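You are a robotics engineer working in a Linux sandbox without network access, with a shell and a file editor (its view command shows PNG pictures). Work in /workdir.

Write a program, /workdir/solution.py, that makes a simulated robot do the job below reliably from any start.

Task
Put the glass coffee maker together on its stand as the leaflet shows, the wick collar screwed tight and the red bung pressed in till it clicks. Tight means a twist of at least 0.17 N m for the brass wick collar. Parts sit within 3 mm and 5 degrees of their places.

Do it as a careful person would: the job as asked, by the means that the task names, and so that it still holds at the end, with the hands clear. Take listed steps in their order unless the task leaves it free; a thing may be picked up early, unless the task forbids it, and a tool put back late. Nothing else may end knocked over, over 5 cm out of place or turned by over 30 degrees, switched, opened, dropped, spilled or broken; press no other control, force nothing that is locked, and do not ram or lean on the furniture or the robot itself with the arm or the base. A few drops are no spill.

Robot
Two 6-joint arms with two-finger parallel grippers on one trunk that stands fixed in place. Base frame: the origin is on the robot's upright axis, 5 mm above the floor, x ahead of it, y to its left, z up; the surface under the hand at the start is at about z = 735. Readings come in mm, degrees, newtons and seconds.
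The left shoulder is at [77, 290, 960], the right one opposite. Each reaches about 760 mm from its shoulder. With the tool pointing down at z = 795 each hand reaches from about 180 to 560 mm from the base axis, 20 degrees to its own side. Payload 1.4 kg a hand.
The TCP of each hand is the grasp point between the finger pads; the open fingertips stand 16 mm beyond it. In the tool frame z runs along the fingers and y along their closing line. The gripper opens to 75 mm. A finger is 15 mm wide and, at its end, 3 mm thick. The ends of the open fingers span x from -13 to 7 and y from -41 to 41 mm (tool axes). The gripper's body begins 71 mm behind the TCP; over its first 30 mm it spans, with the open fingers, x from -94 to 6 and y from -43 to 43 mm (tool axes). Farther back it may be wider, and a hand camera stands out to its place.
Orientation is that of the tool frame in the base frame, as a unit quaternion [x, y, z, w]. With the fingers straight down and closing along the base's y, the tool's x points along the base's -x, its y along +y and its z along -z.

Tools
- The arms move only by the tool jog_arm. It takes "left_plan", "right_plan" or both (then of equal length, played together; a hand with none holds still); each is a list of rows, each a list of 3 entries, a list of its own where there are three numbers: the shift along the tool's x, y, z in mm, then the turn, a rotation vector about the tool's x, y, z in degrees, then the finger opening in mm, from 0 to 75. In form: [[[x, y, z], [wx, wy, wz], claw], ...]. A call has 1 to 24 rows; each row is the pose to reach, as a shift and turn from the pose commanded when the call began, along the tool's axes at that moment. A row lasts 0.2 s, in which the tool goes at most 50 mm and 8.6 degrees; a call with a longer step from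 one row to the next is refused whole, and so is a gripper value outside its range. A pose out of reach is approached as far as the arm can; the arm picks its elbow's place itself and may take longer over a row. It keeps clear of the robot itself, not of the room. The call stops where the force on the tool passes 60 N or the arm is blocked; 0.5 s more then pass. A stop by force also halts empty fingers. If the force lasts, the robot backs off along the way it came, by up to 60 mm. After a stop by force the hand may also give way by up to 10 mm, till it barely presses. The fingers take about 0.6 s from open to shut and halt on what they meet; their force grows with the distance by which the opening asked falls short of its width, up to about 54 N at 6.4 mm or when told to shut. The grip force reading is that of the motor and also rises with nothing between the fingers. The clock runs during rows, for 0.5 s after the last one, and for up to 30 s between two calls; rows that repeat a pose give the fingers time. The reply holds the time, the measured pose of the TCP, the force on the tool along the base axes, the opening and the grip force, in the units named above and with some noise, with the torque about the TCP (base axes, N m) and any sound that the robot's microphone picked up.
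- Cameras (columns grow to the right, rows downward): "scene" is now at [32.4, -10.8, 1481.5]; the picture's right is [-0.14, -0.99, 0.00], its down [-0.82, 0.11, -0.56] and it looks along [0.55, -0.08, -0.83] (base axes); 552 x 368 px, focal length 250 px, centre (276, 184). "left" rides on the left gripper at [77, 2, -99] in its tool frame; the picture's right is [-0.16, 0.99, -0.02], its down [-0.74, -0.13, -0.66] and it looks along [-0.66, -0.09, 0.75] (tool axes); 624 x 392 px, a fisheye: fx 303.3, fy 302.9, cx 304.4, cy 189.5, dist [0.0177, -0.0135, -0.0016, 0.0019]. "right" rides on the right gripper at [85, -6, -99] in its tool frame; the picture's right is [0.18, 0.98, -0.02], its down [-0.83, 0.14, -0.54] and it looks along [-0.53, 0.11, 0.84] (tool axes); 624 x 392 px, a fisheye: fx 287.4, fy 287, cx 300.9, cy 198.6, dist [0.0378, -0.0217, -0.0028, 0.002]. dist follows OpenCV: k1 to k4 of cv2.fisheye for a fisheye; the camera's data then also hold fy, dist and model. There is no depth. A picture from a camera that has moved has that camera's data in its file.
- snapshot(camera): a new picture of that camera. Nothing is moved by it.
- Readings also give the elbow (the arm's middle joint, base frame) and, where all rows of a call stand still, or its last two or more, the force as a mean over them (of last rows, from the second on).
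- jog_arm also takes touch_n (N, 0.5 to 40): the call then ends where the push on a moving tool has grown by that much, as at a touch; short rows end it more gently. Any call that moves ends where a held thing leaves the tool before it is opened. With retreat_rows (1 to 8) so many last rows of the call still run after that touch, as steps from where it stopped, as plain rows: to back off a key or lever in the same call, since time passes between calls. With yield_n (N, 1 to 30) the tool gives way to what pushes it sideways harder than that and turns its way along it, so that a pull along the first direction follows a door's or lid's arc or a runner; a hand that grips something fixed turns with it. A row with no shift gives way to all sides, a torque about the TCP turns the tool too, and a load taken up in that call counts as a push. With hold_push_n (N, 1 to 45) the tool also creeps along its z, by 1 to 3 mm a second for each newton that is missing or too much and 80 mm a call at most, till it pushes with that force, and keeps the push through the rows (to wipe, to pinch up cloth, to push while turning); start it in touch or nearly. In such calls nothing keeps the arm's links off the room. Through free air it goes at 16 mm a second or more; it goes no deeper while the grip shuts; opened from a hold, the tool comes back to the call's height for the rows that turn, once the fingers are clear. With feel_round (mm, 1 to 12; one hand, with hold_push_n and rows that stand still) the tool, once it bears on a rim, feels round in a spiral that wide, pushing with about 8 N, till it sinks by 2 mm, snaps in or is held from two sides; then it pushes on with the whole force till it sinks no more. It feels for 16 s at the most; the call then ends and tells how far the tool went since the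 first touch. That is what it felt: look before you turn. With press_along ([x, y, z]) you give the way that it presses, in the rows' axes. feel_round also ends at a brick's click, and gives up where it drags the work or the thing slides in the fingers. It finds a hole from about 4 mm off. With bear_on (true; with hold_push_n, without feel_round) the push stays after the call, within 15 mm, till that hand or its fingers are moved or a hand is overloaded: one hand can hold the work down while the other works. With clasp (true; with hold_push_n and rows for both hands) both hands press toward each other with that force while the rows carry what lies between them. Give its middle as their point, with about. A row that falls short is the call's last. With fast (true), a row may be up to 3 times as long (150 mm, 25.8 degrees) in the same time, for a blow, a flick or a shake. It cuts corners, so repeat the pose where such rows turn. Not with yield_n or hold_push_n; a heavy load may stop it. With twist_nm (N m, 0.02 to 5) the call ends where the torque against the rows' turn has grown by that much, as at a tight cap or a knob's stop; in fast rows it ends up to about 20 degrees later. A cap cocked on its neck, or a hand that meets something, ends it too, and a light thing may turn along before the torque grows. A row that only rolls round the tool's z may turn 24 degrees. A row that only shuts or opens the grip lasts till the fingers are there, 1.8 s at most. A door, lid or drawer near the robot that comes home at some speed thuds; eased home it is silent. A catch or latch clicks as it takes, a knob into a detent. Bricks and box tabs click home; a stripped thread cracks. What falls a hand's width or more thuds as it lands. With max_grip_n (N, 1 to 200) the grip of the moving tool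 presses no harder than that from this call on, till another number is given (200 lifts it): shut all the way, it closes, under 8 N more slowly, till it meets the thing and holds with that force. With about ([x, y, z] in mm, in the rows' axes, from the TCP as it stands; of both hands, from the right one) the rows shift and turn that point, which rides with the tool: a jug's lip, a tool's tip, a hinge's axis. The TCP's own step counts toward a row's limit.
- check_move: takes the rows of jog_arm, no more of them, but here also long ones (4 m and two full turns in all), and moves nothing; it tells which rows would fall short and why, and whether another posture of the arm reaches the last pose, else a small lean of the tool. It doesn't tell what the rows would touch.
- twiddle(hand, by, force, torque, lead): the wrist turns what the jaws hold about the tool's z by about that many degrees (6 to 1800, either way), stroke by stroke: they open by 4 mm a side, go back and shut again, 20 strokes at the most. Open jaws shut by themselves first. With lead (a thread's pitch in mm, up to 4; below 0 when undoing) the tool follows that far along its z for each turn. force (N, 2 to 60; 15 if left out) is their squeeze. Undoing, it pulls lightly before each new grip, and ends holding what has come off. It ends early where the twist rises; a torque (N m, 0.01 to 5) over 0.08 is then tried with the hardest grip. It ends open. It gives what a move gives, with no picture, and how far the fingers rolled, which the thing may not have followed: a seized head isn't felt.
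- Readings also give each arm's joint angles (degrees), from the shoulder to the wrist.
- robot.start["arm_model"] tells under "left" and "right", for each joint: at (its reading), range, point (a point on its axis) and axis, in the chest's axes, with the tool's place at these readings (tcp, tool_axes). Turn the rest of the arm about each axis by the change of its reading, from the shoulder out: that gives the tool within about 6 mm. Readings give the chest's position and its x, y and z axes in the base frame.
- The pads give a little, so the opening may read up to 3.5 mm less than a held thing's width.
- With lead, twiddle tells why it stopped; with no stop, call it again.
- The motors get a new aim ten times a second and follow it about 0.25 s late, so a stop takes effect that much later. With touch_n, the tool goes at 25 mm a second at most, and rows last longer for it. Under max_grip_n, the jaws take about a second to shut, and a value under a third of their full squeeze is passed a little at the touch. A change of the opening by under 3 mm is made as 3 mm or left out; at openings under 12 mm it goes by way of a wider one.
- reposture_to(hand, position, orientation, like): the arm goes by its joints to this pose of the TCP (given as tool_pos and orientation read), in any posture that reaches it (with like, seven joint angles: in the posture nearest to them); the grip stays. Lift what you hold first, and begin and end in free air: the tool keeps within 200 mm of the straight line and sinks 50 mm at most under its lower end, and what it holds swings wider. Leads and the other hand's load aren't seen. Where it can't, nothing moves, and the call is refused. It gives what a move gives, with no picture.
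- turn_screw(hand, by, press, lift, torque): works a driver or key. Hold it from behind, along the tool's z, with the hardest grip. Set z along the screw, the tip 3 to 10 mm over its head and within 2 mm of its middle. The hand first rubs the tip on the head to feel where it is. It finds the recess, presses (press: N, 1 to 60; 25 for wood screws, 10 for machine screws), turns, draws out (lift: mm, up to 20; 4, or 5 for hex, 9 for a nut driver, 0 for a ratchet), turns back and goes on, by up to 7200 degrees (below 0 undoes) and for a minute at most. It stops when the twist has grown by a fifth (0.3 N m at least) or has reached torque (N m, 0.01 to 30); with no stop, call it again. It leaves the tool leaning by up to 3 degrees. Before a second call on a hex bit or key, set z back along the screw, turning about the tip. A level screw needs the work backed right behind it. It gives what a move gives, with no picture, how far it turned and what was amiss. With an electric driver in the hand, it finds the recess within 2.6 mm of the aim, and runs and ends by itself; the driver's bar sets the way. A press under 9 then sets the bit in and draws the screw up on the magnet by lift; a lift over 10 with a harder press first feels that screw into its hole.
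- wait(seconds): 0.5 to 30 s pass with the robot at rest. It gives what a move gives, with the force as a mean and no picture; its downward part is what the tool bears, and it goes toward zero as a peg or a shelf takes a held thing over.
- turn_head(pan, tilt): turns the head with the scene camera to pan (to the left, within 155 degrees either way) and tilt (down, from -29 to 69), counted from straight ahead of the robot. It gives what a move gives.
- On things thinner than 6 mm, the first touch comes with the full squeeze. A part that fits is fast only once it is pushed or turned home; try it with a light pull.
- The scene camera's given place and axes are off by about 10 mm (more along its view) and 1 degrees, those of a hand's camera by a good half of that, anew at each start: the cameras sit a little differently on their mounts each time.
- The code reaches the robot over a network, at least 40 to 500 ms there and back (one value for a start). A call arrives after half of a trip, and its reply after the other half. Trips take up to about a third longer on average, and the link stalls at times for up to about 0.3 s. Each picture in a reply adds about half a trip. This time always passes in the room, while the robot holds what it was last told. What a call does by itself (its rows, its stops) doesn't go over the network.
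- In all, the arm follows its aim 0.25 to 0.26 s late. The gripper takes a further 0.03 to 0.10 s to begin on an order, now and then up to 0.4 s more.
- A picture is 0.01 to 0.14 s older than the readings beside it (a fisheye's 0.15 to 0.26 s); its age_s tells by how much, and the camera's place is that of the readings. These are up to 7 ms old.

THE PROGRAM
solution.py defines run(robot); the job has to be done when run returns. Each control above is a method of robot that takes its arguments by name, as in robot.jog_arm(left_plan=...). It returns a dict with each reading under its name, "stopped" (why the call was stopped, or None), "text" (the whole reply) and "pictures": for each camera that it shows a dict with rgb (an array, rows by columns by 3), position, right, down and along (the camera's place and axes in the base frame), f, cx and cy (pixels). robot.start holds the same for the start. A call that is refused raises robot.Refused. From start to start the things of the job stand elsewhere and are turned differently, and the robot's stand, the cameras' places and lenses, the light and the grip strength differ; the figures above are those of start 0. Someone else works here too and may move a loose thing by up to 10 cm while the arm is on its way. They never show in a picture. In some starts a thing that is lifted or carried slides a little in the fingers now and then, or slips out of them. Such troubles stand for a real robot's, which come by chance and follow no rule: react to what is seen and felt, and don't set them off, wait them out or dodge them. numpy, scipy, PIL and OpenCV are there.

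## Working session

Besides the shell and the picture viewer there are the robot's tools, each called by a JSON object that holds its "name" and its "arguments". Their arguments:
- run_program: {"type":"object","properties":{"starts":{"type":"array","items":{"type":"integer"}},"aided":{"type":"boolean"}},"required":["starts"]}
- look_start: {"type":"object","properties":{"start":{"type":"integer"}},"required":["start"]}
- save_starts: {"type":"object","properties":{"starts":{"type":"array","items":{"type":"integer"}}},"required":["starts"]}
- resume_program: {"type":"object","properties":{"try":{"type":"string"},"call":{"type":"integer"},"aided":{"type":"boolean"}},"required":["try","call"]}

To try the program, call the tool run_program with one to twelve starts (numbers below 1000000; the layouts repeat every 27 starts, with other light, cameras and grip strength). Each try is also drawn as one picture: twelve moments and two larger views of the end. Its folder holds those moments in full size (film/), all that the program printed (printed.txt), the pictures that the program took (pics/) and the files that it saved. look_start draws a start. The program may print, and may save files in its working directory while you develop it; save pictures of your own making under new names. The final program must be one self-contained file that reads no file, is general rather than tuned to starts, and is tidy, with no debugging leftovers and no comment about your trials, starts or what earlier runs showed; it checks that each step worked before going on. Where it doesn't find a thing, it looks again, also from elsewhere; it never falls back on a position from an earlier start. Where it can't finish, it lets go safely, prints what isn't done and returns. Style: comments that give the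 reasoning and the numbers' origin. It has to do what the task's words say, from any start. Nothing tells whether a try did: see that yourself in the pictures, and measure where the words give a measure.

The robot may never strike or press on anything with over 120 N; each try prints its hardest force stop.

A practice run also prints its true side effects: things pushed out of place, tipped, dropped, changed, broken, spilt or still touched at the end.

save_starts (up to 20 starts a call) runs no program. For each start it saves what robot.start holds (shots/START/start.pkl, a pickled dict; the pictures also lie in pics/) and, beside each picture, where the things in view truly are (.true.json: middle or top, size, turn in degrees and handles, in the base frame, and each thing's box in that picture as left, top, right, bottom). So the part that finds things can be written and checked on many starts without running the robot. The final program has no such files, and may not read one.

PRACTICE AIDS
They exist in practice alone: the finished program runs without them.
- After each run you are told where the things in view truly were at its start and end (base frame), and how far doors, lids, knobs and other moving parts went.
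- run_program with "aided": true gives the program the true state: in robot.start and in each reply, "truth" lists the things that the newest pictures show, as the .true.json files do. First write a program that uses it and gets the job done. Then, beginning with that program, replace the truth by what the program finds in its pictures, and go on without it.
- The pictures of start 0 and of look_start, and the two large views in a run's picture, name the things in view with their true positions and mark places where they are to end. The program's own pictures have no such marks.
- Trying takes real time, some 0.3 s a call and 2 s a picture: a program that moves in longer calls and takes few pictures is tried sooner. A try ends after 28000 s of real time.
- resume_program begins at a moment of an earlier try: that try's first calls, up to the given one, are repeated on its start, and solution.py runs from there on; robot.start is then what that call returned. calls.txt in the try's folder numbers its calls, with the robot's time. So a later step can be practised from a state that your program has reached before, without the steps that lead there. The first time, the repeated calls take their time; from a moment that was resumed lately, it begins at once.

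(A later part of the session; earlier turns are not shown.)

```bash
cd /workdir && cat src/25_view.py src/30_calib.py src/40_shapes.py
```

```text
# ------------------------------------------------------ gripper and pictures

# Outline of a finger as the hand's camera sees it, measured from pictures at several openings:
# tool x, distance outward from the pad's face, tool z. It runs down the slanted far edge of the
# inner face, round the tip and back up the outer edge.
FINGER_OUTLINE = np.array([[-44.6, 1.9, -30.0], [-18.1, 0.15, -0.3], [-5.2, 0.15, 14.2], [5.1, 0.2, 14.2],
                           [5.7, 2.7, 14.2], [5.9, 7.6, -13.5], [6.05, 21.5, -47.1]])
# The same as functions of z: x of the far edge, and the inner and outer face's distance from the pad's.
FINGER_FAR_EDGE = ([-57, -44, -30, -0.3, 14.2], [-94, -66, -44.6, -18.1, -5.2])
FINGER_SPLAY = ([-66, 0], [4, 0])
FINGER_THICKNESS = ([-66, -47.1, -13.5, 14.2], [27, 21.5, 7.6, 2.7])


def in_gripper(points, width, margin=0.0):
    """Which points (tool axes) lie in the fingers, the gripper's body or the wrist."""
    x, y, z = points[..., 0], np.abs(points[..., 1]), points[..., 2]
    far_edge, thickness = np.interp(z - margin, *FINGER_FAR_EDGE), np.interp(z - margin, *FINGER_THICKNESS)
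    splay = np.interp(z, *FINGER_SPLAY)
    finger = ((z < 14.2 + margin) & (z > -71) & (x < 6 + margin) & (x > far_edge - margin)
              & (y > width / 2 + splay - margin) & (y < width / 2 + thickness + margin))
    body = (z < -58 + margin) & (z > -101) & (np.abs(x + 44) < 50 + margin) & (y < max(45, width / 2 + 27) + margin)
    wrist = (z <= -101) & (z > -260) & (np.hypot(x + 44, y) < 32 + margin)
    return finger | body | wrist


def gripper_depth(lens, mount, width, shape):
    """Per pixel, the distance to the hand's own gripper: infinite where the view is free."""
    rows, columns = np.mgrid[0:shape[0]:2, 0:shape[1]:2]
    rays = (lens.rays(np.dstack([columns, rows])) @ mount[:3, :3].T).astype(np.float32)
    depth = np.full(rows.shape, np.inf, np.float32)
    # A ray can enter only through the face toward the camera (x = 6) or a finger's inner face.
    with np.errstate(divide="ignore", invalid="ignore"):
        entries = [(5.9 - mount[0, 3]) / rays[..., 0]] + [
            (np.sign(rays[..., 1]) * (width / 2 + inset) - mount[1, 3]) / rays[..., 1] for inset in (0.3, 1.2, 2.5, 4.1)]
    for t in entries + [np.full(rows.shape, d, np.float32) for d in (90, 110, 130)]:
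        t = np.clip(np.nan_to_num(t), 0, 400)
        hit = in_gripper(mount[:3, 3] + t[..., None] * rays, width)
        depth[hit] = np.minimum(depth[hit], t[hit])
    return cv2.resize(cv2.erode(depth, np.ones((3, 3))), shape[::-1], interpolation=cv2.INTER_NEAREST)


class View:
    """A picture, with where its camera and both hands were when it was taken."""

    def __init__(self, name, picture, models, joints, widths):
        self.name, self.rgb, self.lens = name, np.ascontiguousarray(picture["rgb"]), Lens(picture)
        self.models, self.joints, self.widths = models, dict(joints), dict(widths)
        self.T = camera_pose(picture)
        self.features = self.depth = None
        self.open = np.ones(self.rgb.shape[:2], bool)
        # The square root evens out the contrast of dark and bright things.
        self.smooth = cv2.GaussianBlur(np.sqrt(self.rgb.astype(np.float32) / 255), (0, 0), 0.7)
        self.place()
        if name in HANDS:
            self.mask_gripper()

    def place(self):
        """Work out the true poses of the hands and the camera anew, with the calibration as it stands."""
        self.arms = {hand: self.models[hand].true_chain(self.joints[hand]) for hand in HANDS}
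        self.hands = {hand: arm[0] for hand, arm in self.arms.items()}
        if self.name in HANDS:
            self.T = self.hands[self.name] @ self.models[self.name].camera()

    def mask_gripper(self):
        self.depth = gripper_depth(self.lens, self.models[self.name].camera(), self.widths[self.name], self.rgb.shape[:2])
        rows, columns = np.mgrid[:self.rgb.shape[0], :self.rgb.shape[1]]
        self.depth[np.hypot(columns - self.lens.c[0], rows - self.lens.c[1]) > 1.08 * self.lens.f[0]] = 0    # dark corners
        self.open = np.isinf(self.depth)

    def pixels(self, points):
        return self.lens.project(apply(inverse(self.T), points))

    def sees(self, points):
        """Which points lie in the picture and not behind the hand's own gripper."""
        q = apply(inverse(self.T), points)
        uv = np.round(self.lens.project(q)).astype(int)
        size = np.array(self.rgb.shape[1::-1])
        seen = (q[..., 2] > 5) & ((uv > 2) & (uv < size - 3)).all(-1)
        if self.depth is not None:
            uv = np.clip(uv, 0, size - 1)
            seen &= np.linalg.norm(q, axis=-1) < self.depth[uv[..., 1], uv[..., 0]] - 2
        return seen


def sample(image, pixels):
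    """Bilinear samples of an image at an array of pixel positions (rows by columns by 2)."""
    pixels = pixels.astype(np.float32)
    return cv2.remap(image, pixels[..., 0], pixels[..., 1], cv2.INTER_LINEAR, borderMode=cv2.BORDER_REPLICATE)


def peak(profiles):
    """Place of each row's maximum, interpolated by a parabola, and its height."""
    rows = np.arange(len(profiles))
    k = np.clip(profiles.argmax(1), 1, profiles.shape[1] - 2)
    a, b, c = profiles[rows, k - 1], profiles[rows, k], profiles[rows, k + 1]
    return k + np.clip(0.5 * (a - c) / np.minimum(a - 2 * b + c, -1e-9), -1, 1), b


def fit_mount(model, views):
    """The camera's error from the outline of the open fingers: (six values, information, share fitting).

    In the mean of many views the room blurs into a backdrop that is lighter than the fingers.
    """
    lens, width = views[0].lens, views[0].widths[model.hand]
    image = cv2.GaussianBlur(np.mean([v.rgb.max(2) for v in views], 0).astype(np.float32), (0, 0), 0.6)
    counts = np.maximum(2, np.linalg.norm(np.diff(FINGER_OUTLINE, axis=0), axis=1) // 1.5).astype(int)
    along = np.concatenate([i + (np.arange(n) + 0.5) / n for i, n in enumerate(counts)])
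    sides = np.repeat([1, -1], len(along))

    def outline(shift):
        finger = np.stack([np.interp(along + shift, range(len(FINGER_OUTLINE)), c) for c in FINGER_OUTLINE.T], 1)
        finger[:, 1] += width / 2
        return np.vstack([finger, finger * [1, -1, 1]])

    def pixels(error, points):
        return lens.project(apply(inverse(model.mount @ pose(error[:3], turn(error[3:]))), points))

    points, ahead, spread = outline(0), outline(0.01), ERROR_SPREAD[CAMERA]
    fits = []
    # A camera 12 mm off moves the outline by 30 px, so the search begins from a grid of shifts.
    for start in [[x, y, 0, 0, 0, 0] for x in (-8.0, 0.0, 8.0) for y in (-8.0, 0.0, 8.0)]:
        error = np.array(start)
        for reach in (20, 16, 12, 8, 5, 3, 2, 2):
            uv = pixels(error, points)
            outward = unit(pixels(error, ahead) - uv)[:, ::-1] * [1, -1] * sides[:, None]
            steps = np.arange(-reach - 0.5, reach + 0.6, 0.5)
            line = sample(image, uv[:, None] + steps[:, None] * outward[:, None])
            place, height = peak(line[:, 2:] - line[:, :-2])
            miss = 0.5 * place - reach
            weight = (height > 4) * (uv[:, 1] < image.shape[0] - 4) / (1 + (miss / max(0.3, reach / 3)) ** 2) / 0.3 ** 2
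            J = np.stack([((pixels(error + e, points) - uv) * outward).sum(1) / 0.01 for e in 0.01 * np.eye(6)], 1)
            information = J.T @ (J * weight[:, None])
            error = error + np.linalg.solve(information + np.diag(spread ** -2), J.T @ (weight * miss) - error / spread ** 2)
        fits.append((error, information, float(np.mean((np.abs(miss) < 0.5) & (height > 4)))))
    return max(fits, key=lambda fit: fit[2])


# -------------------------------------------------------------- calibration

# Spread expected of ArmModel.error: the wrist's offsets make up the 2 to 6 degrees by which the
# hand may be off; the camera's figures are those of the robot's data sheet.
ERROR_SPREAD = np.array([1.5, 0.5, 0.5, 3.0, 3.0, 3.0, 5.0, 5.0, 5.0, 0.6, 0.6, 0.6, 0.4])


def find_features(view):
    """SIFT points of a view, off the gripper: pixels, sizes and RootSIFT descriptors."""
    grey = (255 * (cv2.cvtColor(view.rgb, cv2.COLOR_RGB2GRAY) / 255.0) ** 0.7).astype(np.uint8)
    sift = cv2.SIFT_create(1200, contrastThreshold=0.015, enable_precise_upscale=True)
    keys, codes = sift.detectAndCompute(grey, cv2.erode(view.open.astype(np.uint8), np.ones((9, 9))))
    if len(keys) < 2:
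        return np.zeros((2, 2)), np.ones(2), np.zeros((2, 128), np.float32)
    codes = np.sqrt(codes / codes.sum(1, keepdims=True)).astype(np.float32)
    return np.array([k.pt for k in keys]), np.array([k.size for k in keys]), codes


def match_features(a, b):
    """Index pairs of the features that two views share and that fit one epipolar geometry."""
    none = np.zeros((0, 2), int)
    if a.T[:3, 2] @ b.T[:3, 2] < 0.5:
        return none
    likeness = a.features[2] @ b.features[2].T
    i = np.arange(len(likeness))
    j, back = likeness.argmax(1), likeness.argmax(0)
    best = likeness[i, j]
    likeness[i, j] = 0
    ra, rb = a.lens.rays(a.features[0]), b.lens.rays(b.features[0][j])
    off_plane = np.cross(ra @ a.T[:3, :3].T, rb @ b.T[:3, :3].T) @ unit(b.T[:3, 3] - a.T[:3, 3])
    keep = ((1 - best < 0.64 * (1 - likeness.max(1))) & (back[j] == i)    # Lowe's ratio, 0.8 squared
            & (np.abs(off_plane) < 0.17) & (ra[:, 2] > 0.25) & (rb[:, 2] > 0.25))
    if keep.sum() < 14:
        return none
    ra, rb = ra[keep], rb[keep]
    _, fits = cv2.findEssentialMat(ra[:, :2] / ra[:, 2:], rb[:, :2] / rb[:, 2:], np.eye(3), cv2.RANSAC, 0.999, 0.004)
    if fits is None or np.count_nonzero(fits) < 14:
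        return none
    return np.c_[i[keep], j[keep]][fits.ravel() > 0]


def feature_tracks(views):
    """Features seen in three views or more: for each sighting its view, point, pixel and size."""
    for view in views:
        if view.features is None:
            view.features = find_features(view)
    first = np.cumsum([0] + [len(v.features[0]) for v in views])
    links = np.vstack([match_features(views[a], views[b]) + [first[a], first[b]]
                       for a in range(len(views)) for b in range(a)])
    count, track = connected_components(
        sparse.coo_matrix((np.ones(len(links)), links.T), (first[-1], first[-1])), directed=False)
    owner = np.repeat(np.arange(len(views)), np.diff(first))
    length = np.bincount(track)
    distinct = np.bincount(np.unique(track * len(views) + owner) // len(views), minlength=count)
    keep = ((length >= 3) & (distinct >= 0.85 * length))[track]
    return (owner[keep], np.unique(track[keep], return_inverse=True)[1],
            np.vstack([v.features[0] for v in views])[keep], np.concatenate([v.features[1] for v in views])[keep])


def sum_by(index, values, count):
    total = np.zeros((count,) + values.shape[1:])
    np.add.at(total, index, values)
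    return total


def adjust_bundle(models, views, mounts):
    """Fit both arms' errors to the features that their cameras saw from many postures.

    mounts gives, per hand, the camera's error as the fingers' outline shows it, with its
    information matrix. Returns the scene points that fit and the sightings that fit per hand.
    """
    owner, point, pixels, size = feature_tracks(views)
    if len(owner) < 100:
        return np.zeros((0, 3)), dict.fromkeys(HANDS, 0)
    count = point.max() + 1
    of_view = [owner == i for i in range(len(views))]
    rays = np.zeros((len(owner), 3))
    for view, own in zip(views, of_view):
        rays[own] = view.lens.rays(pixels[own]) @ view.T[:3, :3].T
    eyes = np.array([v.T[:3, 3] for v in views])[owner]
    # Nearest point to its rays, drawn weakly to half a metre's distance where they are parallel.
    across = 1.0005 * np.eye(3) - rays[:, :, None] * rays[:, None, :]
    X = np.linalg.solve(sum_by(point, across, count), sum_by(point, across @ (eyes + 500 * rays)[..., None], count))[..., 0]
    # The tolerance (px) shrinks as the fit improves, so that false matches drop out.
    for tolerance in [20] * 4 + [8] * 3 + [3] * 4 + [1.5] * 4 + [0.8] * 8:
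        miss, by_point, by_error = np.zeros_like(pixels), np.zeros((len(owner), 2, 3)), np.zeros((len(owner), 2, 26))
        for view, own in zip(views, of_view):
            model = models[view.name]
            view.place(model)
            _, pivots, axes = model.chain(model.true_joints(view.joints))
            q = apply(inverse(view.T), X[point[own]])
            J = view.lens.jacobian(q)
            miss[own], by_point[own] = view.lens.project(q) - pixels[own], J @ view.T[:3, :3].T
            by_joint = np.radians(by_point[own] @ np.cross(X[point[own], None] - pivots, axes).transpose(0, 2, 1))
            column = 13 * HANDS.index(view.name)
            by_error[own, :, column:column + 13] = np.concatenate(
                [by_joint, -J, np.radians(J @ skew(q)), by_joint @ model.sag(view.joints)[:, None]], -1)
        distance = np.linalg.norm(miss, axis=1)
        weight = (2 / (1 + (distance / tolerance) ** 2) / np.maximum(1, size / 4) ** 2)[:, None, None]
        weighted_point, weighted_error = (weight * by_point).transpose(0, 2, 1), (weight * by_error).transpose(0, 2, 1)
        Hpp = sum_by(point, weighted_point @ by_point, count)
        Hpp = np.linalg.inv(Hpp * (1 + 1e-4 * np.eye(3)) + 1e-6 * np.eye(3))
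        Hep, gp = sum_by(point, weighted_error @ by_point, count), sum_by(point, weighted_point @ miss[..., None], count)
        H = (weighted_error @ by_error).sum(0) - (Hep @ Hpp @ Hep.transpose(0, 2, 1)).sum(0)
        g = ((weighted_error @ miss[..., None]).sum(0) - (Hep @ Hpp @ gp).sum(0))[:, 0]
        for n, hand in enumerate(HANDS):
            own, camera, error = slice(13 * n, 13 * n + 13), slice(13 * n + 6, 13 * n + 12), models[hand].error
            H[own, own] += np.diag(ERROR_SPREAD ** -2)
            g[own] += error * ERROR_SPREAD ** -2
            H[camera, camera] += mounts[hand][1]
            g[camera] += mounts[hand][1] @ (error[6:12] - mounts[hand][0])
        step = -np.linalg.solve(H, g)
        move = -(Hpp @ (gp + Hep.transpose(0, 2, 1) @ step[:, None]))[..., 0]
        X += move * np.minimum(1, 300 / np.maximum(np.linalg.norm(move, axis=1), 1e-9))[:, None]
        for n, hand in enumerate(HANDS):
            models[hand].error += step[13 * n:13 * n + 13]
    for view in views:
        view.place(models[view.name])
    fits = distance < 1.0
    names = np.array([v.name for v in views])[owner]
    return X[np.bincount(point[fits], minlength=count) >= 3], {h: int((fits & (names == h)).sum()) for h in HANDS}


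# ------------------------------------------------------------------- shapes

def circle(radius, height, spacing):
    """Points round a level circle, and their tangents."""
    a = np.linspace(0, 2 * np.pi, max(8, int(2 * np.pi * radius / spacing)), endpoint=False)
    return np.c_[radius * np.cos(a), radius * np.sin(a), np.full_like(a, height)], np.c_[-np.sin(a), np.cos(a), 0 * a]


class Lathe:
    """A part that is round about its z axis, with z = 0 at its foot.

    outline is the closed cross-section as (radius, height), anticlockwise. circles are the creases
    and colour changes that show in a picture, walls the stretches of outline whose silhouette does.
    """

    def __init__(self, outline, circles, walls):
        self.outline, self.circles, self.walls = np.array(outline, float), circles, walls
        self.radius, self.height = self.outline.max(0)
        section = np.zeros((int(4 * self.height) + 241, int(4 * self.radius) + 121), np.uint8)
        mirrored = np.where(self.outline[:, :1] == 0, self.outline - [30, 0], self.outline)
        cv2.fillPoly(section, [np.round(4 * (mirrored + [0, 30])).astype(np.int32)], 1)
        self.field = (ndimage.distance_transform_edt(1 - section) - ndimage.distance_transform_edt(section)) / 4
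        # Points 8 mm apart stand for the part when it is carried past things.
        rings = np.vstack([np.linspace(p, q, int(np.linalg.norm(q - p) / 8) + 1, endpoint=False)
                           for p, q in zip(self.outline[:-1], self.outline[1:])])
        self.surface = np.vstack([circle(r, z, 8)[0] for r, z in rings])

    def distance(self, points):
        """Signed distance to the surface, from a table in quarter millimetres that reaches 30 mm out."""
        row, column = 4 * (points[..., 2] + 30), 4 * np.hypot(points[..., 0], points[..., 1])
        i, j = np.clip(row, 0, self.field.shape[0] - 1), np.minimum(column, self.field.shape[1] - 1)
        return self.field[(i + 0.5).astype(int), (j + 0.5).astype(int)] + np.hypot(row - i, column - j) / 4

    def edges(self, eye, spacing):
        """Points on the lines that an eye at this place may see, and their tangents."""
        points, tangents = [np.zeros((0, 3))], [np.zeros((0, 3))]
        for r, z in self.circles:
            rim, along = circle(r, z, spacing)
            points.append(rim)
            tangents.append(along)
        for r0, z0, r1, z1 in self.walls:
            # The silhouette of a cone is the line along which its normal is square to the sight line.
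            cosine = (r0 + (r1 - r0) / (z1 - z0) * (eye[2] - z0)) / max(np.hypot(eye[0], eye[1]), 1e-6)
            if abs(cosine) < 0.97:
                n = max(1, int(np.hypot(r1 - r0, z1 - z0) / spacing))
                t = (np.arange(n)[:, None] + 0.5) / n
                for a in np.arctan2(eye[1], eye[0]) + np.arccos(cosine) * np.array([1, -1]):
                    foot, head = np.array([r0 * np.cos(a), r0 * np.sin(a), z0]), np.array([r1 * np.cos(a), r1 * np.sin(a), z1])
                    points.append(foot + t * (head - foot))
                    tangents.append(np.tile(unit(head - foot), (n, 1)))
        return np.vstack(points), np.vstack(tangents)


def arc(radius, centre, first, last, count=10):
    """Outline of a ball's belt between two heights."""
    a = np.linspace(np.arcsin((first - centre) / radius), np.arcsin((last - centre) / radius), count)
    return [(radius * np.cos(t), centre + radius * np.sin(t)) for t in a]


def stretches(outline):
    return [(*p, *q) for p, q in zip(outline[:-1], outline[1:])]
```

```bash
cd /workdir && cat src/45_parts.py src/50_fit.py src/60_world.py
```

```text
def box_distance(points, centre, half, rounding=0.0):
    """Signed distance to an upright box with rounded corners."""
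    q = np.abs(points - centre) - half + [rounding, rounding, 0]
    level = np.hypot(*np.maximum(q[..., :2], 0).T).T + np.minimum(q[..., :2].max(-1), 0) - rounding
    return np.hypot(np.maximum(level, 0), np.maximum(q[..., 2], 0)) + np.minimum(np.maximum(level, q[..., 2]), 0)


class Stand:
    """The stand, with its origin on the table under the ring's middle and x toward its post.

    The guide for the burner is a U of low rails that opens toward -x.
    """

    PLATE_TOP, RING_TOP = 13.0, 84.0
    radius, height = 115.0, 90.0
    ring = Lathe([(29.5, 74.5), (37, 74.5), (37, 84), (30.5, 84)],
                 circles=[(37, 84), (37, 74.5), (30.5, 84), (29.5, 74.5)], walls=[(37, 74.5, 37, 84)])
    post = Lathe([(0, 13), (9, 13), (9, 20), (5.2, 23), (5.2, 86), (0, 90)], circles=[], walls=[(5.2, 25, 5.2, 72)])
    post_place = np.array([53.0, 0.0, 0.0])
    # Straight edges of the half with y > 0: plate's top and foot, rails' top and foot, lead-in.
    lines = np.array([(-97, 0, 13, -97, 40, 13), (-79, 58, 13, 55, 58, 13), (73, 40, 13, 73, 0, 13),
                      (-97, 0, 0, -97, 40, 0), (-79, 58, 0, 55, 58, 0),
                      (-20, 26.4, 19, 25, 26.4, 19), (26.5, 25, 19, 26.5, 0, 19),
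                      (-20, 26.4, 13, 25, 26.4, 13), (26.5, 25, 13, 26.5, 0, 13), (-40, 31.5, 19, -24, 27.2, 19)], float)

    def distance(self, points):
        half = np.where([False, True, False], np.abs(points), points)
        return np.min([box_distance(points, [-12, 0, 6.5], [85, 58, 6.5], 18),
                       self.ring.distance(points), self.post.distance(points - self.post_place),
                       box_distance(points, [44, 0, 79], [8, 5, 4.5]),
                       box_distance(half, [5, 30.5, 16], [28, 4.1, 3]), box_distance(half, [-33, 34, 16], [10, 4.5, 3]),
                       box_distance(points, [30, 0, 16], [3.5, 34, 3])], 0)

    def edges(self, eye, spacing):
        ring, post = self.ring.edges(eye, spacing), self.post.edges(eye - self.post_place, spacing)
        points, tangents = [ring[0], post[0] + self.post_place], [ring[1], post[1]]
        for line in np.vstack([self.lines, self.lines * [1, -1, 1, 1, -1, 1]]):
            count = int(np.linalg.norm(line[3:] - line[:3]) / spacing) + 1
            points.append(line[:3] + (np.arange(count)[:, None] + 0.5) / count * (line[3:] - line[:3]))
            tangents.append(np.tile(unit(line[3:] - line[:3]), (count, 1)))
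        return np.vstack(points), np.vstack(tangents)


# All sizes are measured from close pictures of the parts, good to about half a millimetre.
GLOBE_BALL = arc(44.3, 42.5, 13.0, 81.0)
SHAPES = {
    "stand": Stand(),
    "collar": Lathe([(0, 0), (15, 0), (15, 12.5), (11, 14.3), (3.7, 14.5), (3.7, 19.5), (2, 22), (0, 22)],
                    circles=[(15, 0), (15, 12.5), (3.7, 14.5)], walls=[(15, 0, 15, 12.5), (3.7, 14.5, 3.7, 19.5)]),
    "burner": Lathe([(0, 0), (26, 0), (26, 23.2), (19.5, 30), (10, 31), (10, 38), (6.5, 38), (6.5, 25), (0, 25)],
                    circles=[(26, 0), (26, 23.2), (10, 38), (6.5, 38)],
                    walls=[(26, 0, 26, 23.2), (26, 23.2, 19.5, 30), (10, 31, 10, 38)]),
    "bung": Lathe([(7, 0), (15.2, 0), (17.4, 4), (17.4, 14.3), (22, 14.3), (22, 26.7), (8, 26.7), (7, 23)],
                  circles=[(15.2, 0), (22, 14.3), (22, 26.7), (8, 26.7)], walls=[(17.4, 4, 17.4, 14.3), (22, 14.3, 22, 26.7)]),
    "lid": Lathe([(0, 0), (30, 0), (30, 6.6), (38, 6.6), (38, 9.6), (10, 16), (11, 18), (11, 33), (8, 35), (0, 35)],
                 circles=[(30, 0), (38, 6.6), (38, 9.6), (11, 33)], walls=[(11, 18, 11, 33)]),
    "globe": Lathe([(0, 0), (27, 0), (28, 9), (36, 9), (36, 11.3)] + GLOBE_BALL
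                   + [(20.5, 93), (21.2, 93), (21.2, 122.3), (20.5, 125), (17.7, 125), (17.7, 85), (0, 85)],
                   circles=[(27, 0), (36, 9), (36, 11.3), (21.2, 93), (21.2, 122.3), (17.7, 125)],
                   walls=[(21.2, 93, 21.2, 122.3)] + stretches(GLOBE_BALL)),
    "funnel": Lathe([(4.5, 0), (6.5, 0), (6.5, 100), (13, 100), (13, 111), (36, 138), (36, 184), (36.7, 184), (36.7, 192),
                     (33, 192), (33, 139), (4.5, 108)],
                    circles=[(36.7, 184), (36.7, 192), (33, 192)],
                    walls=[(36.7, 184, 36.7, 192), (36, 138, 36, 184), (13, 111, 36, 138), (13, 100, 13, 111)]),
    "rod": Lathe([(0, 0), (3.5, 0), (3.5, 24), (11.3, 35), (3.8, 42), (3.8, 77), (6.6, 79), (6.6, 96), (3.7, 97.5), (0, 97.5)],
                 circles=[(3.7, 97.5)], walls=[(5.4, 26, 11.3, 35), (11.3, 35, 3.8, 42), (3.8, 42, 3.8, 77), (6.6, 79, 6.6, 96)]),
}


# ---------------------------------------------------- fitting shapes to edges

# Brightness and two colour differences of the smoothed picture; colour counts for more, because
# shading and reflections change it less.
CHANNELS = np.array([[0.33, 0.34, 0.33], [1.0, -1.0, 0.0], [0.5, 0.5, -1.0]], np.float32)
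FAINT_EDGE = 0.012    # change per pixel in these channels that stands clear of the cameras' grain


def visible_edges(view, shape, T, others=()):
    """The shape's edge points that the view can see at pose T, with their tangents (shape's axes)."""
    eye = apply(inverse(T), view.T[:3, 3])
    points, tangents = shape.edges(eye, max(1.0, np.linalg.norm(eye - [0, 0, shape.height / 2]) / 130))
    seen = view.sees(apply(T, points))
    points, tangents = points[seen], tangents[seen]
    sight = points[:, None] + np.r_[1.5:40:1.5, 40:200:4][:, None] * unit(eye - points)[:, None]
    seen = shape.distance(sight).min(1, initial=1) > -0.45
    sight = apply(T, sight)
    for other, place in others:
        seen &= other.distance(apply(inverse(place), sight)).min(1, initial=1) > 0.3
    for hand in HANDS:
        if hand != view.name and np.linalg.norm(view.hands[hand][:3, 3] - T[:3, 3]) < 350:
            seen &= ~in_gripper(apply(inverse(view.hands[hand]), sight), view.widths[hand], 1.5).any(1)
    return points[seen], tangents[seen]


def edge_profiles(view, points, tangents, reach):
    """Edge strength across each point, in half pixels out to the reach, and how the point's
    distance across its edge changes per mm that it moves (base axes)."""
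    q = apply(inverse(view.T), points)
    J = view.lens.jacobian(q) @ view.T[:3, :3].T
    along = unit((J @ tangents[..., None])[..., 0])
    across = along[:, ::-1] * [1, -1]
    line = view.lens.project(q)[:, None] + np.arange(-reach - 0.5, reach + 0.6, 0.5)[:, None] * across[:, None]
    colour = sum(sample(view.smooth, line + k * along[:, None]) for k in (-1, 0, 1)) @ CHANNELS.T / 3
    return np.linalg.norm(colour[:, 2:] - colour[:, :-2], axis=-1), (across[:, None] @ J)[:, 0]


def moved(T, step, pivot):
    """T after a shift and a turn about a point, both in its own axes."""
    R = turn(step[3:])
    return T @ pose(step[:3] + pivot - R @ pivot, R)


class Fit:
    """A fitted pose, the share of the shape's edges found in place, and their number."""

    def __init__(self, T, share, count, covariance):
        self.T, self.share, self.count, self.covariance = T, share, count, covariance


def fit_shape(shape, start, spread, sightings, pivot=(0, 0, 0)):
    """Fit a pose to the edges in one or more views.

    spread is how far the start may be off: shifts and turns (about pivot) in the shape's axes, zero
    for what is known. A sighting is (view, frame, others): the pose is sought in that frame, such
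    as the hand that holds the part, and others are the (shape, pose) pairs that may hide it.
    """
    pivot, spread = np.asarray(pivot, float), np.maximum(np.asarray(spread, float), 1e-4)
    random = np.random.default_rng(0)

    def measure(state, edges, reach):
        profiles, rows = [], []
        for (view, frame, _), (points, tangents) in zip(sightings, edges):
            if len(points):
                T = frame @ moved(start, state, pivot)
                strength, gradient = edge_profiles(view, apply(T, points), tangents @ T[:3, :3].T, reach)
                gradient = gradient @ (frame @ start)[:3, :3]
                profiles.append(strength)
                rows.append(np.c_[gradient, np.radians(np.cross((points - pivot) @ turn(state[3:]).T, gradient))])
        return np.vstack(profiles), np.vstack(rows)

    def find_edges(state):
        edges = [visible_edges(view, shape, frame @ moved(start, state, pivot), others) for view, frame, others in sightings]
        return edges if sum(len(points) for points, _ in edges) >= 12 else None

    state = np.zeros(6)
    # Search: score a cloud of poses by the edges that they would lie on, and narrow it round the best.
    for scale in (1.0, 0.4):
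        edges = find_edges(state)
        if edges is None:
            return Fit(start, 0.0, 0, np.diag(spread ** 2))
        reach = 40 if scale == 1 else 20
        profiles, J = measure(state, edges, reach)
        if len(J) > 500:
            chosen = random.choice(len(J), 500, replace=False)
            profiles, J = profiles[chosen], J[chosen]
        ridges = np.maximum(profiles - 0.7 * ndimage.uniform_filter1d(profiles, 9), 0)
        ridges = ridges / (ridges + FAINT_EDGE)
        cloud = random.normal(size=(2500, 6)) * spread * scale
        cloud[0] = 0
        for blur, jitter in ((3.0, 0.3), (2.0, 0.15), (1.2, 0.07), (0.8, 0.03), (0.8, 0.0)):
            index = np.clip(2 * (cloud @ J.T + reach) + 0.5, 0, 4 * reach).astype(int)
            score = ndimage.gaussian_filter1d(ridges, blur)[np.arange(len(J)), index].mean(1)
            best = cloud[np.argsort(0.002 * (((state + cloud) / spread) ** 2).sum(1) - score)[:40]]
            cloud = np.vstack([best, np.repeat(best, 15, 0) + random.normal(size=(600, 6)) * spread * scale * jitter])
        state = state + best[0]
    # Polish: least squares on the nearest edges, with strays weighted down.
    edges = find_edges(state) or edges
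    for tolerance in (1.0, 0.7, 0.5, 0.5):
        profiles, J = measure(state, edges, 2)
        place, height = peak(profiles)
        miss = 0.5 * place - 2
        found = (np.abs(miss) < 1.6) & (height > FAINT_EDGE)
        weight = found * height / (height + 3 * FAINT_EDGE) / (1 + (miss / tolerance) ** 2) ** 2
        information = J.T @ (J * weight[:, None]) + np.diag(spread ** -2)
        state = state + np.linalg.solve(information, J.T @ (weight * miss) - state / spread ** 2)
    fitting = found & (np.abs(miss) < 0.8)
    return Fit(moved(start, state, pivot), float(fitting.mean()), int(fitting.sum()), np.linalg.inv(information))


# --------------------------------------------------------- room and planning

class Trouble(Exception):
    """A step that did not work out."""


@lru_cache(maxsize=None)
def gripper_points(width):
    """Points over the fingers and the gripper's body (tool axes); the fingers' come first."""
    points = []
    for z in (14.2, 10, 5, 0, -6, -13.5, -21, -30, -38, -47, -57, -66):
        far = np.interp(z, *FINGER_FAR_EDGE)
        for x in np.linspace(far, 6, int((6 - far) / 9) + 2):
            for y in (np.interp(z, *FINGER_SPLAY), np.interp(z, *FINGER_THICKNESS)):
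                points += [(x, width / 2 + y, z), (x, -width / 2 - y, z)]
    body = np.stack(np.meshgrid(np.linspace(-94, 6, 9), np.linspace(-44, 44, 8), [-71, -86, -101]), -1).reshape(-1, 3)
    on_surface = (body[:, 2] == -71) | (np.abs(body[:, 1]) == 44) | (np.abs(body[:, 0] + 44) == 50)
    return np.vstack([points, body[on_surface]])


def arm_balls(model, T, pivots):
    """Balls (centres, radii) round the camera, its bracket, the wrist and the forearm."""
    camera = model.camera()
    housing = apply(camera, [0, 0, -10])
    hand = [housing] + [(x, housing[1] * x / 70, -110) for x in (15, 30, 45, 60)] + [(-44, 0, -125), (-44, 0, -160)]
    forearm = np.linspace(pivots[3], pivots[2], 6)
    return np.vstack([apply(T, hand), (pivots[3] + pivots[4]) / 2, forearm]), np.array([16] + [8] * 4 + [38] * 3 + [48] * 6)


class World:
    """Where things are believed to be."""

    def __init__(self):
        self.table = None      # height of the table's top
        self.places = {}       # pose of each part that is not in a hand
        self.fixtures = []     # (shape, pose) of what only has to be kept clear of
        self.far = np.inf      # x beyond which nothing is known

    def obstacles(self, ignore=()):
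        return [(SHAPES[name], T) for name, T in self.places.items() if name not in ignore] + self.fixtures

    def clearance(self, points, radii=0.0, ignore=(), table=True):
        """Least distance from these balls to anything."""
        trunk = np.hypot(points[:, 0], points[:, 1]) - 130
        room = np.minimum(trunk, self.far - points[:, 0])
        least = (np.minimum(room, points[:, 2] - self.table) - radii if table else room - radii).min()
        for shape, T in self.obstacles(ignore):
            local = apply(inverse(T), points)
            rough = np.maximum(np.hypot(local[:, 0], local[:, 1]) - shape.radius, local[:, 2] - shape.height) - radii
            near = rough < least
            if near.any():
                least = min(least, (shape.distance(local[near]) - np.broadcast_to(radii, near.shape)[near]).min())
        return float(least)
```

```bash
cd /workdir && cat src/70_rig.py dev/h.py dev/mk.sh dev/lib.py
```

```text
# ------------------------------------------------------------------- moving

OPEN = 75.0
ROWS = 24    # the most that a call takes
# From how the joints trail their aims, in free air and when bearing on the table: the springs
# (80 and 10 N m a radian, here per degree) and the degrees that friction holds each joint back.
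STIFFNESS = np.radians([80, 80, 80, 10, 10, 10])
FRICTION = np.array([0.13, 0.3, 0.2, 0.17, 0.18, 0.17])


class Rig:
    """The robot as calibrated: where its hands truly are, and how to bring them somewhere."""

    def __init__(self, robot, world):
        self.robot, self.world, self.reply = robot, world, robot.start
        self.models = {hand: ArmModel(robot.start, hand) for hand in HANDS}
        self.motors = {hand: self.models[hand].read_joints(robot.start) for hand in HANDS}
        self.aim = dict(self.motors)
        # Per joint: the backlash taken up, and what the aim is ahead for friction and for the load.
        self.play, self.drag, self.bias = ({hand: np.zeros(6) for hand in HANDS} for _ in range(3))
        self.opening = dict.fromkeys(HANDS, OPEN)    # as last ordered
        self.load = dict.fromkeys(HANDS)             # (name, pose in the tool frame) of a held part

    def call(self, name, **arguments):
        self.reply = getattr(self.robot, name)(**arguments)
        for hand in HANDS:
            motors = self.models[hand].read_joints(self.reply)
            self.play[hand] = np.clip(self.play[hand] + motors - self.motors[hand], -BACKLASH, BACKLASH)
            self.motors[hand] = motors
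        return self.reply

    def joints(self, hand):
        return self.motors[hand] - self.play[hand]

    def tool(self, hand):
        return self.models[hand].true_chain(self.joints(hand))[0]

    def width(self, hand):
        return self.reply[hand + "_width"]

    def force(self, hand):
        return np.array(self.reply[hand + "_force"])

    def look(self, camera, picture=None):
        picture = picture or self.robot.snapshot(camera=camera)["pictures"][camera]
        if camera in HANDS:    # the camera's place is given more finely than the tool's
            model = self.models[camera]
            self.motors[camera] = model.invert(camera_pose(picture) @ inverse(model.mount), self.motors[camera])
        return View(camera, picture, self.models, {h: self.joints(h) for h in HANDS}, {h: self.width(h) for h in HANDS})

    # ---- what is free

    def solve(self, hand, T, guess=None, slack=3.0):
        """Motor angles for a true pose that keep off the joints' limits, or None."""
        model = self.models[hand]
        if guess is None:
            # Elbow up, arm turned toward the target, wrist rolled to the hand's heading.
            azimuth = bearing(T[:3, 3] - model.base)
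            roll = wrap(bearing(np.cross(T[:3, 1], UP)) - azimuth)
            guess = [azimuth * model.axes[0][2], 35, 95, 0, 90, np.clip(roll, -100, 100) * SIDE[hand]]
        joints = model.solve(T, guess)
        return joints if joints is not None and model.slack(joints) >= slack else None

    def clearance(self, hand, joints, width=None, ignore=(), load=True):
        """Least distance of the arm and what it holds from the room and the other arm."""
        model = self.models[hand]
        T, pivots, _ = model.true_chain(joints)
        points = gripper_points(round(self.width(hand) if width is None else width))
        if load and self.load[hand]:
            name, grip = self.load[hand]
            points = np.vstack([points, apply(grip, SHAPES[name].surface)])
        centres, radii = arm_balls(model, T, pivots)
        points, radii = np.vstack([centres, apply(T, points)]), np.r_[radii, np.zeros(len(points))]
        other_centres, other_radii = self.hull(OTHER[hand])
        gaps = np.linalg.norm(points[:, None] - other_centres, axis=-1) - other_radii - radii[:, None]
        return min(gaps.min(), self.world.clearance(points, radii, ignore))

    def hull(self, hand):
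        """Balls that enclose an arm as it stands."""
        return self._hull(hand, tuple(self.motors[hand]))

    @lru_cache(maxsize=4)
    def _hull(self, hand, joints):
        T, pivots, _ = self.models[hand].true_chain(np.array(joints))
        centres, radii = arm_balls(self.models[hand], T, pivots)
        return np.vstack([centres, apply(T, [(0, 0, -10), (-44, 0, -70)])]), np.r_[radii, 55, 85]

    def is_free(self, hand, first, last, margin):
        """Whether the joints can go straight from one posture to another; steps shrink with the clearance."""
        sweep = np.abs(np.radians(last - first)) @ [700, 700, 500, 300, 220, 130]    # mm that any point moves at most
        share = 0.0
        while share < 1:
            room = self.clearance(hand, first + share * (last - first))
            if room < margin:
                return False
            share += max(room - margin / 2, 6.0) / max(sweep, 1e-6)
        return True

    def route(self, hand, goal):
        """Postures that lead to the goal: straight if that is free, else over and behind things."""
        start, model = self.motors[hand], self.models[hand]
        margin = min(22.0, 0.8 * min(self.clearance(hand, start), self.clearance(hand, goal)) - 1)

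        def detours(joints):
            T = model.true_chain(joints)[0]
            back = unit((model.base - T[:3, 3]) * [1, 1, 0])
            for up, behind in ((50, 0), (0, 60), (70, 60), (130, 20), (130, 110), (220, 40), (220, 140), (320, 80), (320, 200)):
                via = self.solve(hand, shifted(T, up * UP + behind * back), joints)
                if via is not None and self.is_free(hand, joints, via, margin):
                    yield via

        if self.is_free(hand, start, goal, margin):
            return [goal]
        ways = [[a, b, goal] for a, b in product([start, *detours(start)], [goal, *detours(goal)])]
        for way in sorted(ways, key=lambda way: np.abs(np.diff([start] + way, axis=0))[:, :4].sum()):
            if self.is_free(hand, way[0], way[1], margin):
                return way
        return None

    # ---- moves

    def jog(self, hand, aims, **options):
        """Send postures as rows. Rows count from the last aim, so that is kept track of."""
        model = self.models[hand]
        for first in range(0, len(aims), ROWS):
            origin, batch = inverse(model.chain(self.aim[hand])[0]), aims[first:first + ROWS]
            steps = [origin @ model.chain(aim)[0] for aim in batch]
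            rows = [[T[:3, 3].tolist(), turn_of(T[:3, :3]).tolist(), self.opening[hand]] for T in steps]
            reply = self.call("jog_arm", **{hand + "_plan": rows}, **options)
            self.aim[hand] = batch[-1]
            if reply["stopped"] or any("out of reach" in key for key in reply):
                # The robot has put its aim where the arm is.
                self.aim[hand], self.bias[hand], self.drag[hand] = self.motors[hand], np.zeros(6), np.zeros(6)
                return False
        return True

    def sweep(self, hand, aims, pace):
        """Rows through these aims at so many mm each (a fifth as many degrees), easing in and out if fast."""
        marks = np.vstack([aims[:1]] + [np.linspace(a, b, int(np.abs(b - a).max() / 3) + 2)[1:] for a, b in zip(aims[:-1], aims[1:])])
        poses = [self.models[hand].chain(mark)[0] for mark in marks]
        length = np.cumsum([0] + [max(distance, 5 * angle, 1e-6) for distance, angle in map(apart, poses[:-1], poses[1:])])
        weights = np.ones(int(length[-1] / pace) + 1)
        if pace > 12 and length[-1] > 12:
            weights = np.r_[0.4, weights, 0.4]
        along = np.cumsum(weights) / weights.sum() * length[-1]
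        return list(np.stack([np.interp(along, length, angles) for angles in marks.T], 1))

    def lead(self, hand, postures):
        """Aims that bring the motors to these postures: each joint's is ahead by what its friction takes."""
        aims, last = [self.aim[hand]], self.motors[hand]
        for posture in postures:
            self.drag[hand] = np.where(np.abs(posture - last) > 0.05, FRICTION * np.sign(posture - last), self.drag[hand])
            aims.append(posture + self.bias[hand] + self.drag[hand])
            last = posture
        return aims

    def adapt(self, hand):
        """In free air, what the arm is still off its aim comes from its load: allow for it from now on."""
        lag = self.aim[hand] - self.motors[hand] - self.drag[hand]
        self.bias[hand] = self.bias[hand] + 0.6 * (lag - self.bias[hand])

    def travel(self, hand, goal):
        """Bring the arm to a posture by a free way."""
        way = self.route(hand, goal)
        if way is None:
            raise Trouble(f"no free way for the {hand} arm")
        aims, pace = self.lead(hand, way), 28 if self.load[hand] else 38
        rows = [row for leg in zip(aims[:-1], aims[1:]) for row in self.sweep(hand, np.array(leg), pace)]
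        if not self.jog(hand, rows) or np.abs(self.motors[hand] - goal).max() > 6:
            raise Trouble(f"the {hand} arm did not get through")
        self.adapt(hand)

    def line(self, hand, target):
        """Postures along the straight way to a true pose."""
        start, postures = self.tool(hand), [self.motors[hand]]
        distance, angle = apart(start, target)
        count = int(max(distance / 10, angle / 5)) + 1
        for share in np.arange(1, count + 1) / count:
            joints = self.solve(hand, between(start, target, share), postures[-1], slack=-3)
            if joints is None:
                raise Trouble(f"out of the {hand} arm's reach")
            postures.append(joints + self.play[hand])
        return postures[1:]

    def move(self, hand, target, pace=10.0, free=True, **options):
        """Go straight to a true pose; free says that nothing is touched there."""
        done = self.jog(hand, self.sweep(hand, np.array(self.lead(hand, self.line(hand, target))), pace), **options)
        if done and free:
            self.adapt(hand)
        return done

    def settle(self, hand, target, tolerance=0.7):
        """The joints stick and slip by about a millimetre, so try until the tool is near enough."""
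        for attempt in range(8):
            distance, angle = apart(self.tool(hand), target)
            if max(distance, angle) < tolerance * (1 + 0.1 * attempt):
                return
            self.move(hand, target)

    def push(self, hand, force, point, rows=3):
        """Bear with a force on what is touched at a point, or with no force to stop bearing.

        The joints are springs of very unlike stiffness, so an aim straight beyond the point would
        push askew. Each joint's aim is instead ahead by just the torque that the force asks of it.
        """
        _, pivots, axes = self.models[hand].true_chain(self.motors[hand])
        aim = self.motors[hand] + self.bias[hand] + np.cross(axes, point - pivots) @ force / 1000 / STIFFNESS
        self.drag[hand] = np.zeros(6)
        aims = self.sweep(hand, np.array([self.aim[hand], aim]), 12)
        return self.jog(hand, aims if len(aims) >= rows else list(np.linspace(self.aim[hand], aim, rows + 1)[1:]))

    def grip(self, hand, opening, **options):
        """Order an opening, wait for the fingers and return the width that they reach."""
        self.opening[hand] = float(opening)
        self.jog(hand, [self.aim[hand]] * 3, **options)
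        return self.width(hand)
# dev harness appended after src: truth-driven world + stored calibration
import pickle,time
np.set_printoptions(precision=2,suppress=True,linewidth=200)
def tpose(t): return pose(t['centre'][:2]+[t['foot_top_z'][0]],turn([0,0,t['yaw']+90]))@pose([12.1,0,0]) if 'stand' in t['name'] else pose(t['centre'][:2]+[t['foot_top_z'][0]])
def post(r,h): return Lathe([(0,0),(r,0),(r,h),(0,h)],[],[])
class Dev(Rig):
    def __init__(s,robot,start=None):
        s.truth={};s.views=[];s.log=[];s.fresh=[]
        first=robot.start
        if start is not None:
            R0=type('R0',(),dict(start=pickle.load(open(f'/workdir/shots/{start}/start.pkl','rb'))))
            Rig.__init__(s,R0,World());s.robot=robot;s.reply=first
            if 'left_tool_pos' in first:
                for h in HANDS: s.aim[h]=s.motors[h]=s.models[h].read_joints(first)
        else: Rig.__init__(s,robot,World())
        s.note(first)
        if start is None: start=0 if abs(s.truth['stand']['centre'][0]-521)<3 else 5
        s.no=start
        R,xs=pickle.load(open('/workdir/dev/all.pkl','rb'));X,P=R[(0,5).index(start)]
        for h in HANDS: s.models[h].error[:]=X[h][:18]
        w=s.world;w.table=P['burner'][2,3];w.far=680
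        for n,T in P.items(): w.places[n]=T@pose([12.1,0,0]) if n=='stand' else T
        for n,r,hh in (('funnel',15,114),('rod',12,45)):
            T=pose([*w.places[n][:2,3],w.table]);w.fixtures+=[(post(r,hh),T),(post(52,17),T)]
    def note(s,r):
        for t in r.get('truth') or []: s.truth[t['name'].split()[-1]]=t
    def call(s,name,**k):
        r=Rig.call(s,name,**k);s.note(r);s.log.append((name,k,{a:b for a,b in r.items() if a!='pictures'}))
        extra={a:b for a,b in r.items() if not a.startswith(('left_','right_','chest','head','text','truth','pictures','time_s','stopped in','stops so far')) and 'joints allow' not in a and b is not None}
        if extra: print('   !',extra)
        return r
    def look(s,c,picture=None):
        r=s.robot.snapshot(camera=c);s.note(r);s.fresh=[t['name'].split()[-1] for t in r.get('truth') or []]
        v=Rig.look(s,c,r['pictures'][c]);s.views.append(dict(name=c,picture=r['pictures'][c],joints=v.joints,widths=v.widths,truth=dict(s.truth)));return v
    def say(s,h,tag=''):
        T=s.tool(h);r=s.reply
        print(f"{r['time_s']:6.1f} {tag:14s} p",T[:3,3],'z',T[:3,2]*57.3,'yaw %.1f'%bearing(np.cross(T[:3,1],UP)),'F',s.force(h),'M',r[h+'_wrist_torque'],'w',r[h+'_width'],r[h+'_grasp_force'])
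    def tell(s,*names):
        for n in names: t=s.truth[n];print('      ',n,'' if n in s.fresh else '(old)',t['centre'],'yaw',t['yaw'],'tilt',t['tilt'],t['foot_top_z'])
    def goto(s,h,T):
        q=s.solve(h,T)
        if q is None: raise Trouble('unreachable')
        s.travel(h,q)
    def save(s): pickle.dump((s.robot.start,s.log,s.views,{h:s.models[h].error for h in HANDS}),open('log.pkl','wb'))
    def radial(s,h,p): return bearing(np.asarray(p)-s.models[h].base)
    def watch(s,h,c,dist=150,pitch=50,up=40,dyaw=0):
        c=np.array(c,float);R=hand_axes(s.radial(h,c)+dyaw,pitch);cam=s.models[h].camera()
        d=R@cam[:3,2]; p=c-d*(dist+100)-R@cam[:3,3]
        s.goto(h,pose(p,R))
def run(robot):
    d=Dev(robot,START)
    try: go(d)
    finally: d.save()
START=None
#!/bin/sh
# mk.sh experiment.py : build solution.py from src + harness + experiment
cd /workdir; cat src/[1-7]*.py dev/h.py "$1" > solution.py; python3 -m py_compile solution.py
import glob,pickle,sys,time,os
import numpy as np
np.set_printoptions(precision=2,suppress=True,linewidth=200)
for _f in sorted(glob.glob('/workdir/src/*.py')): exec(compile(open(_f).read(),_f,'exec'))
```

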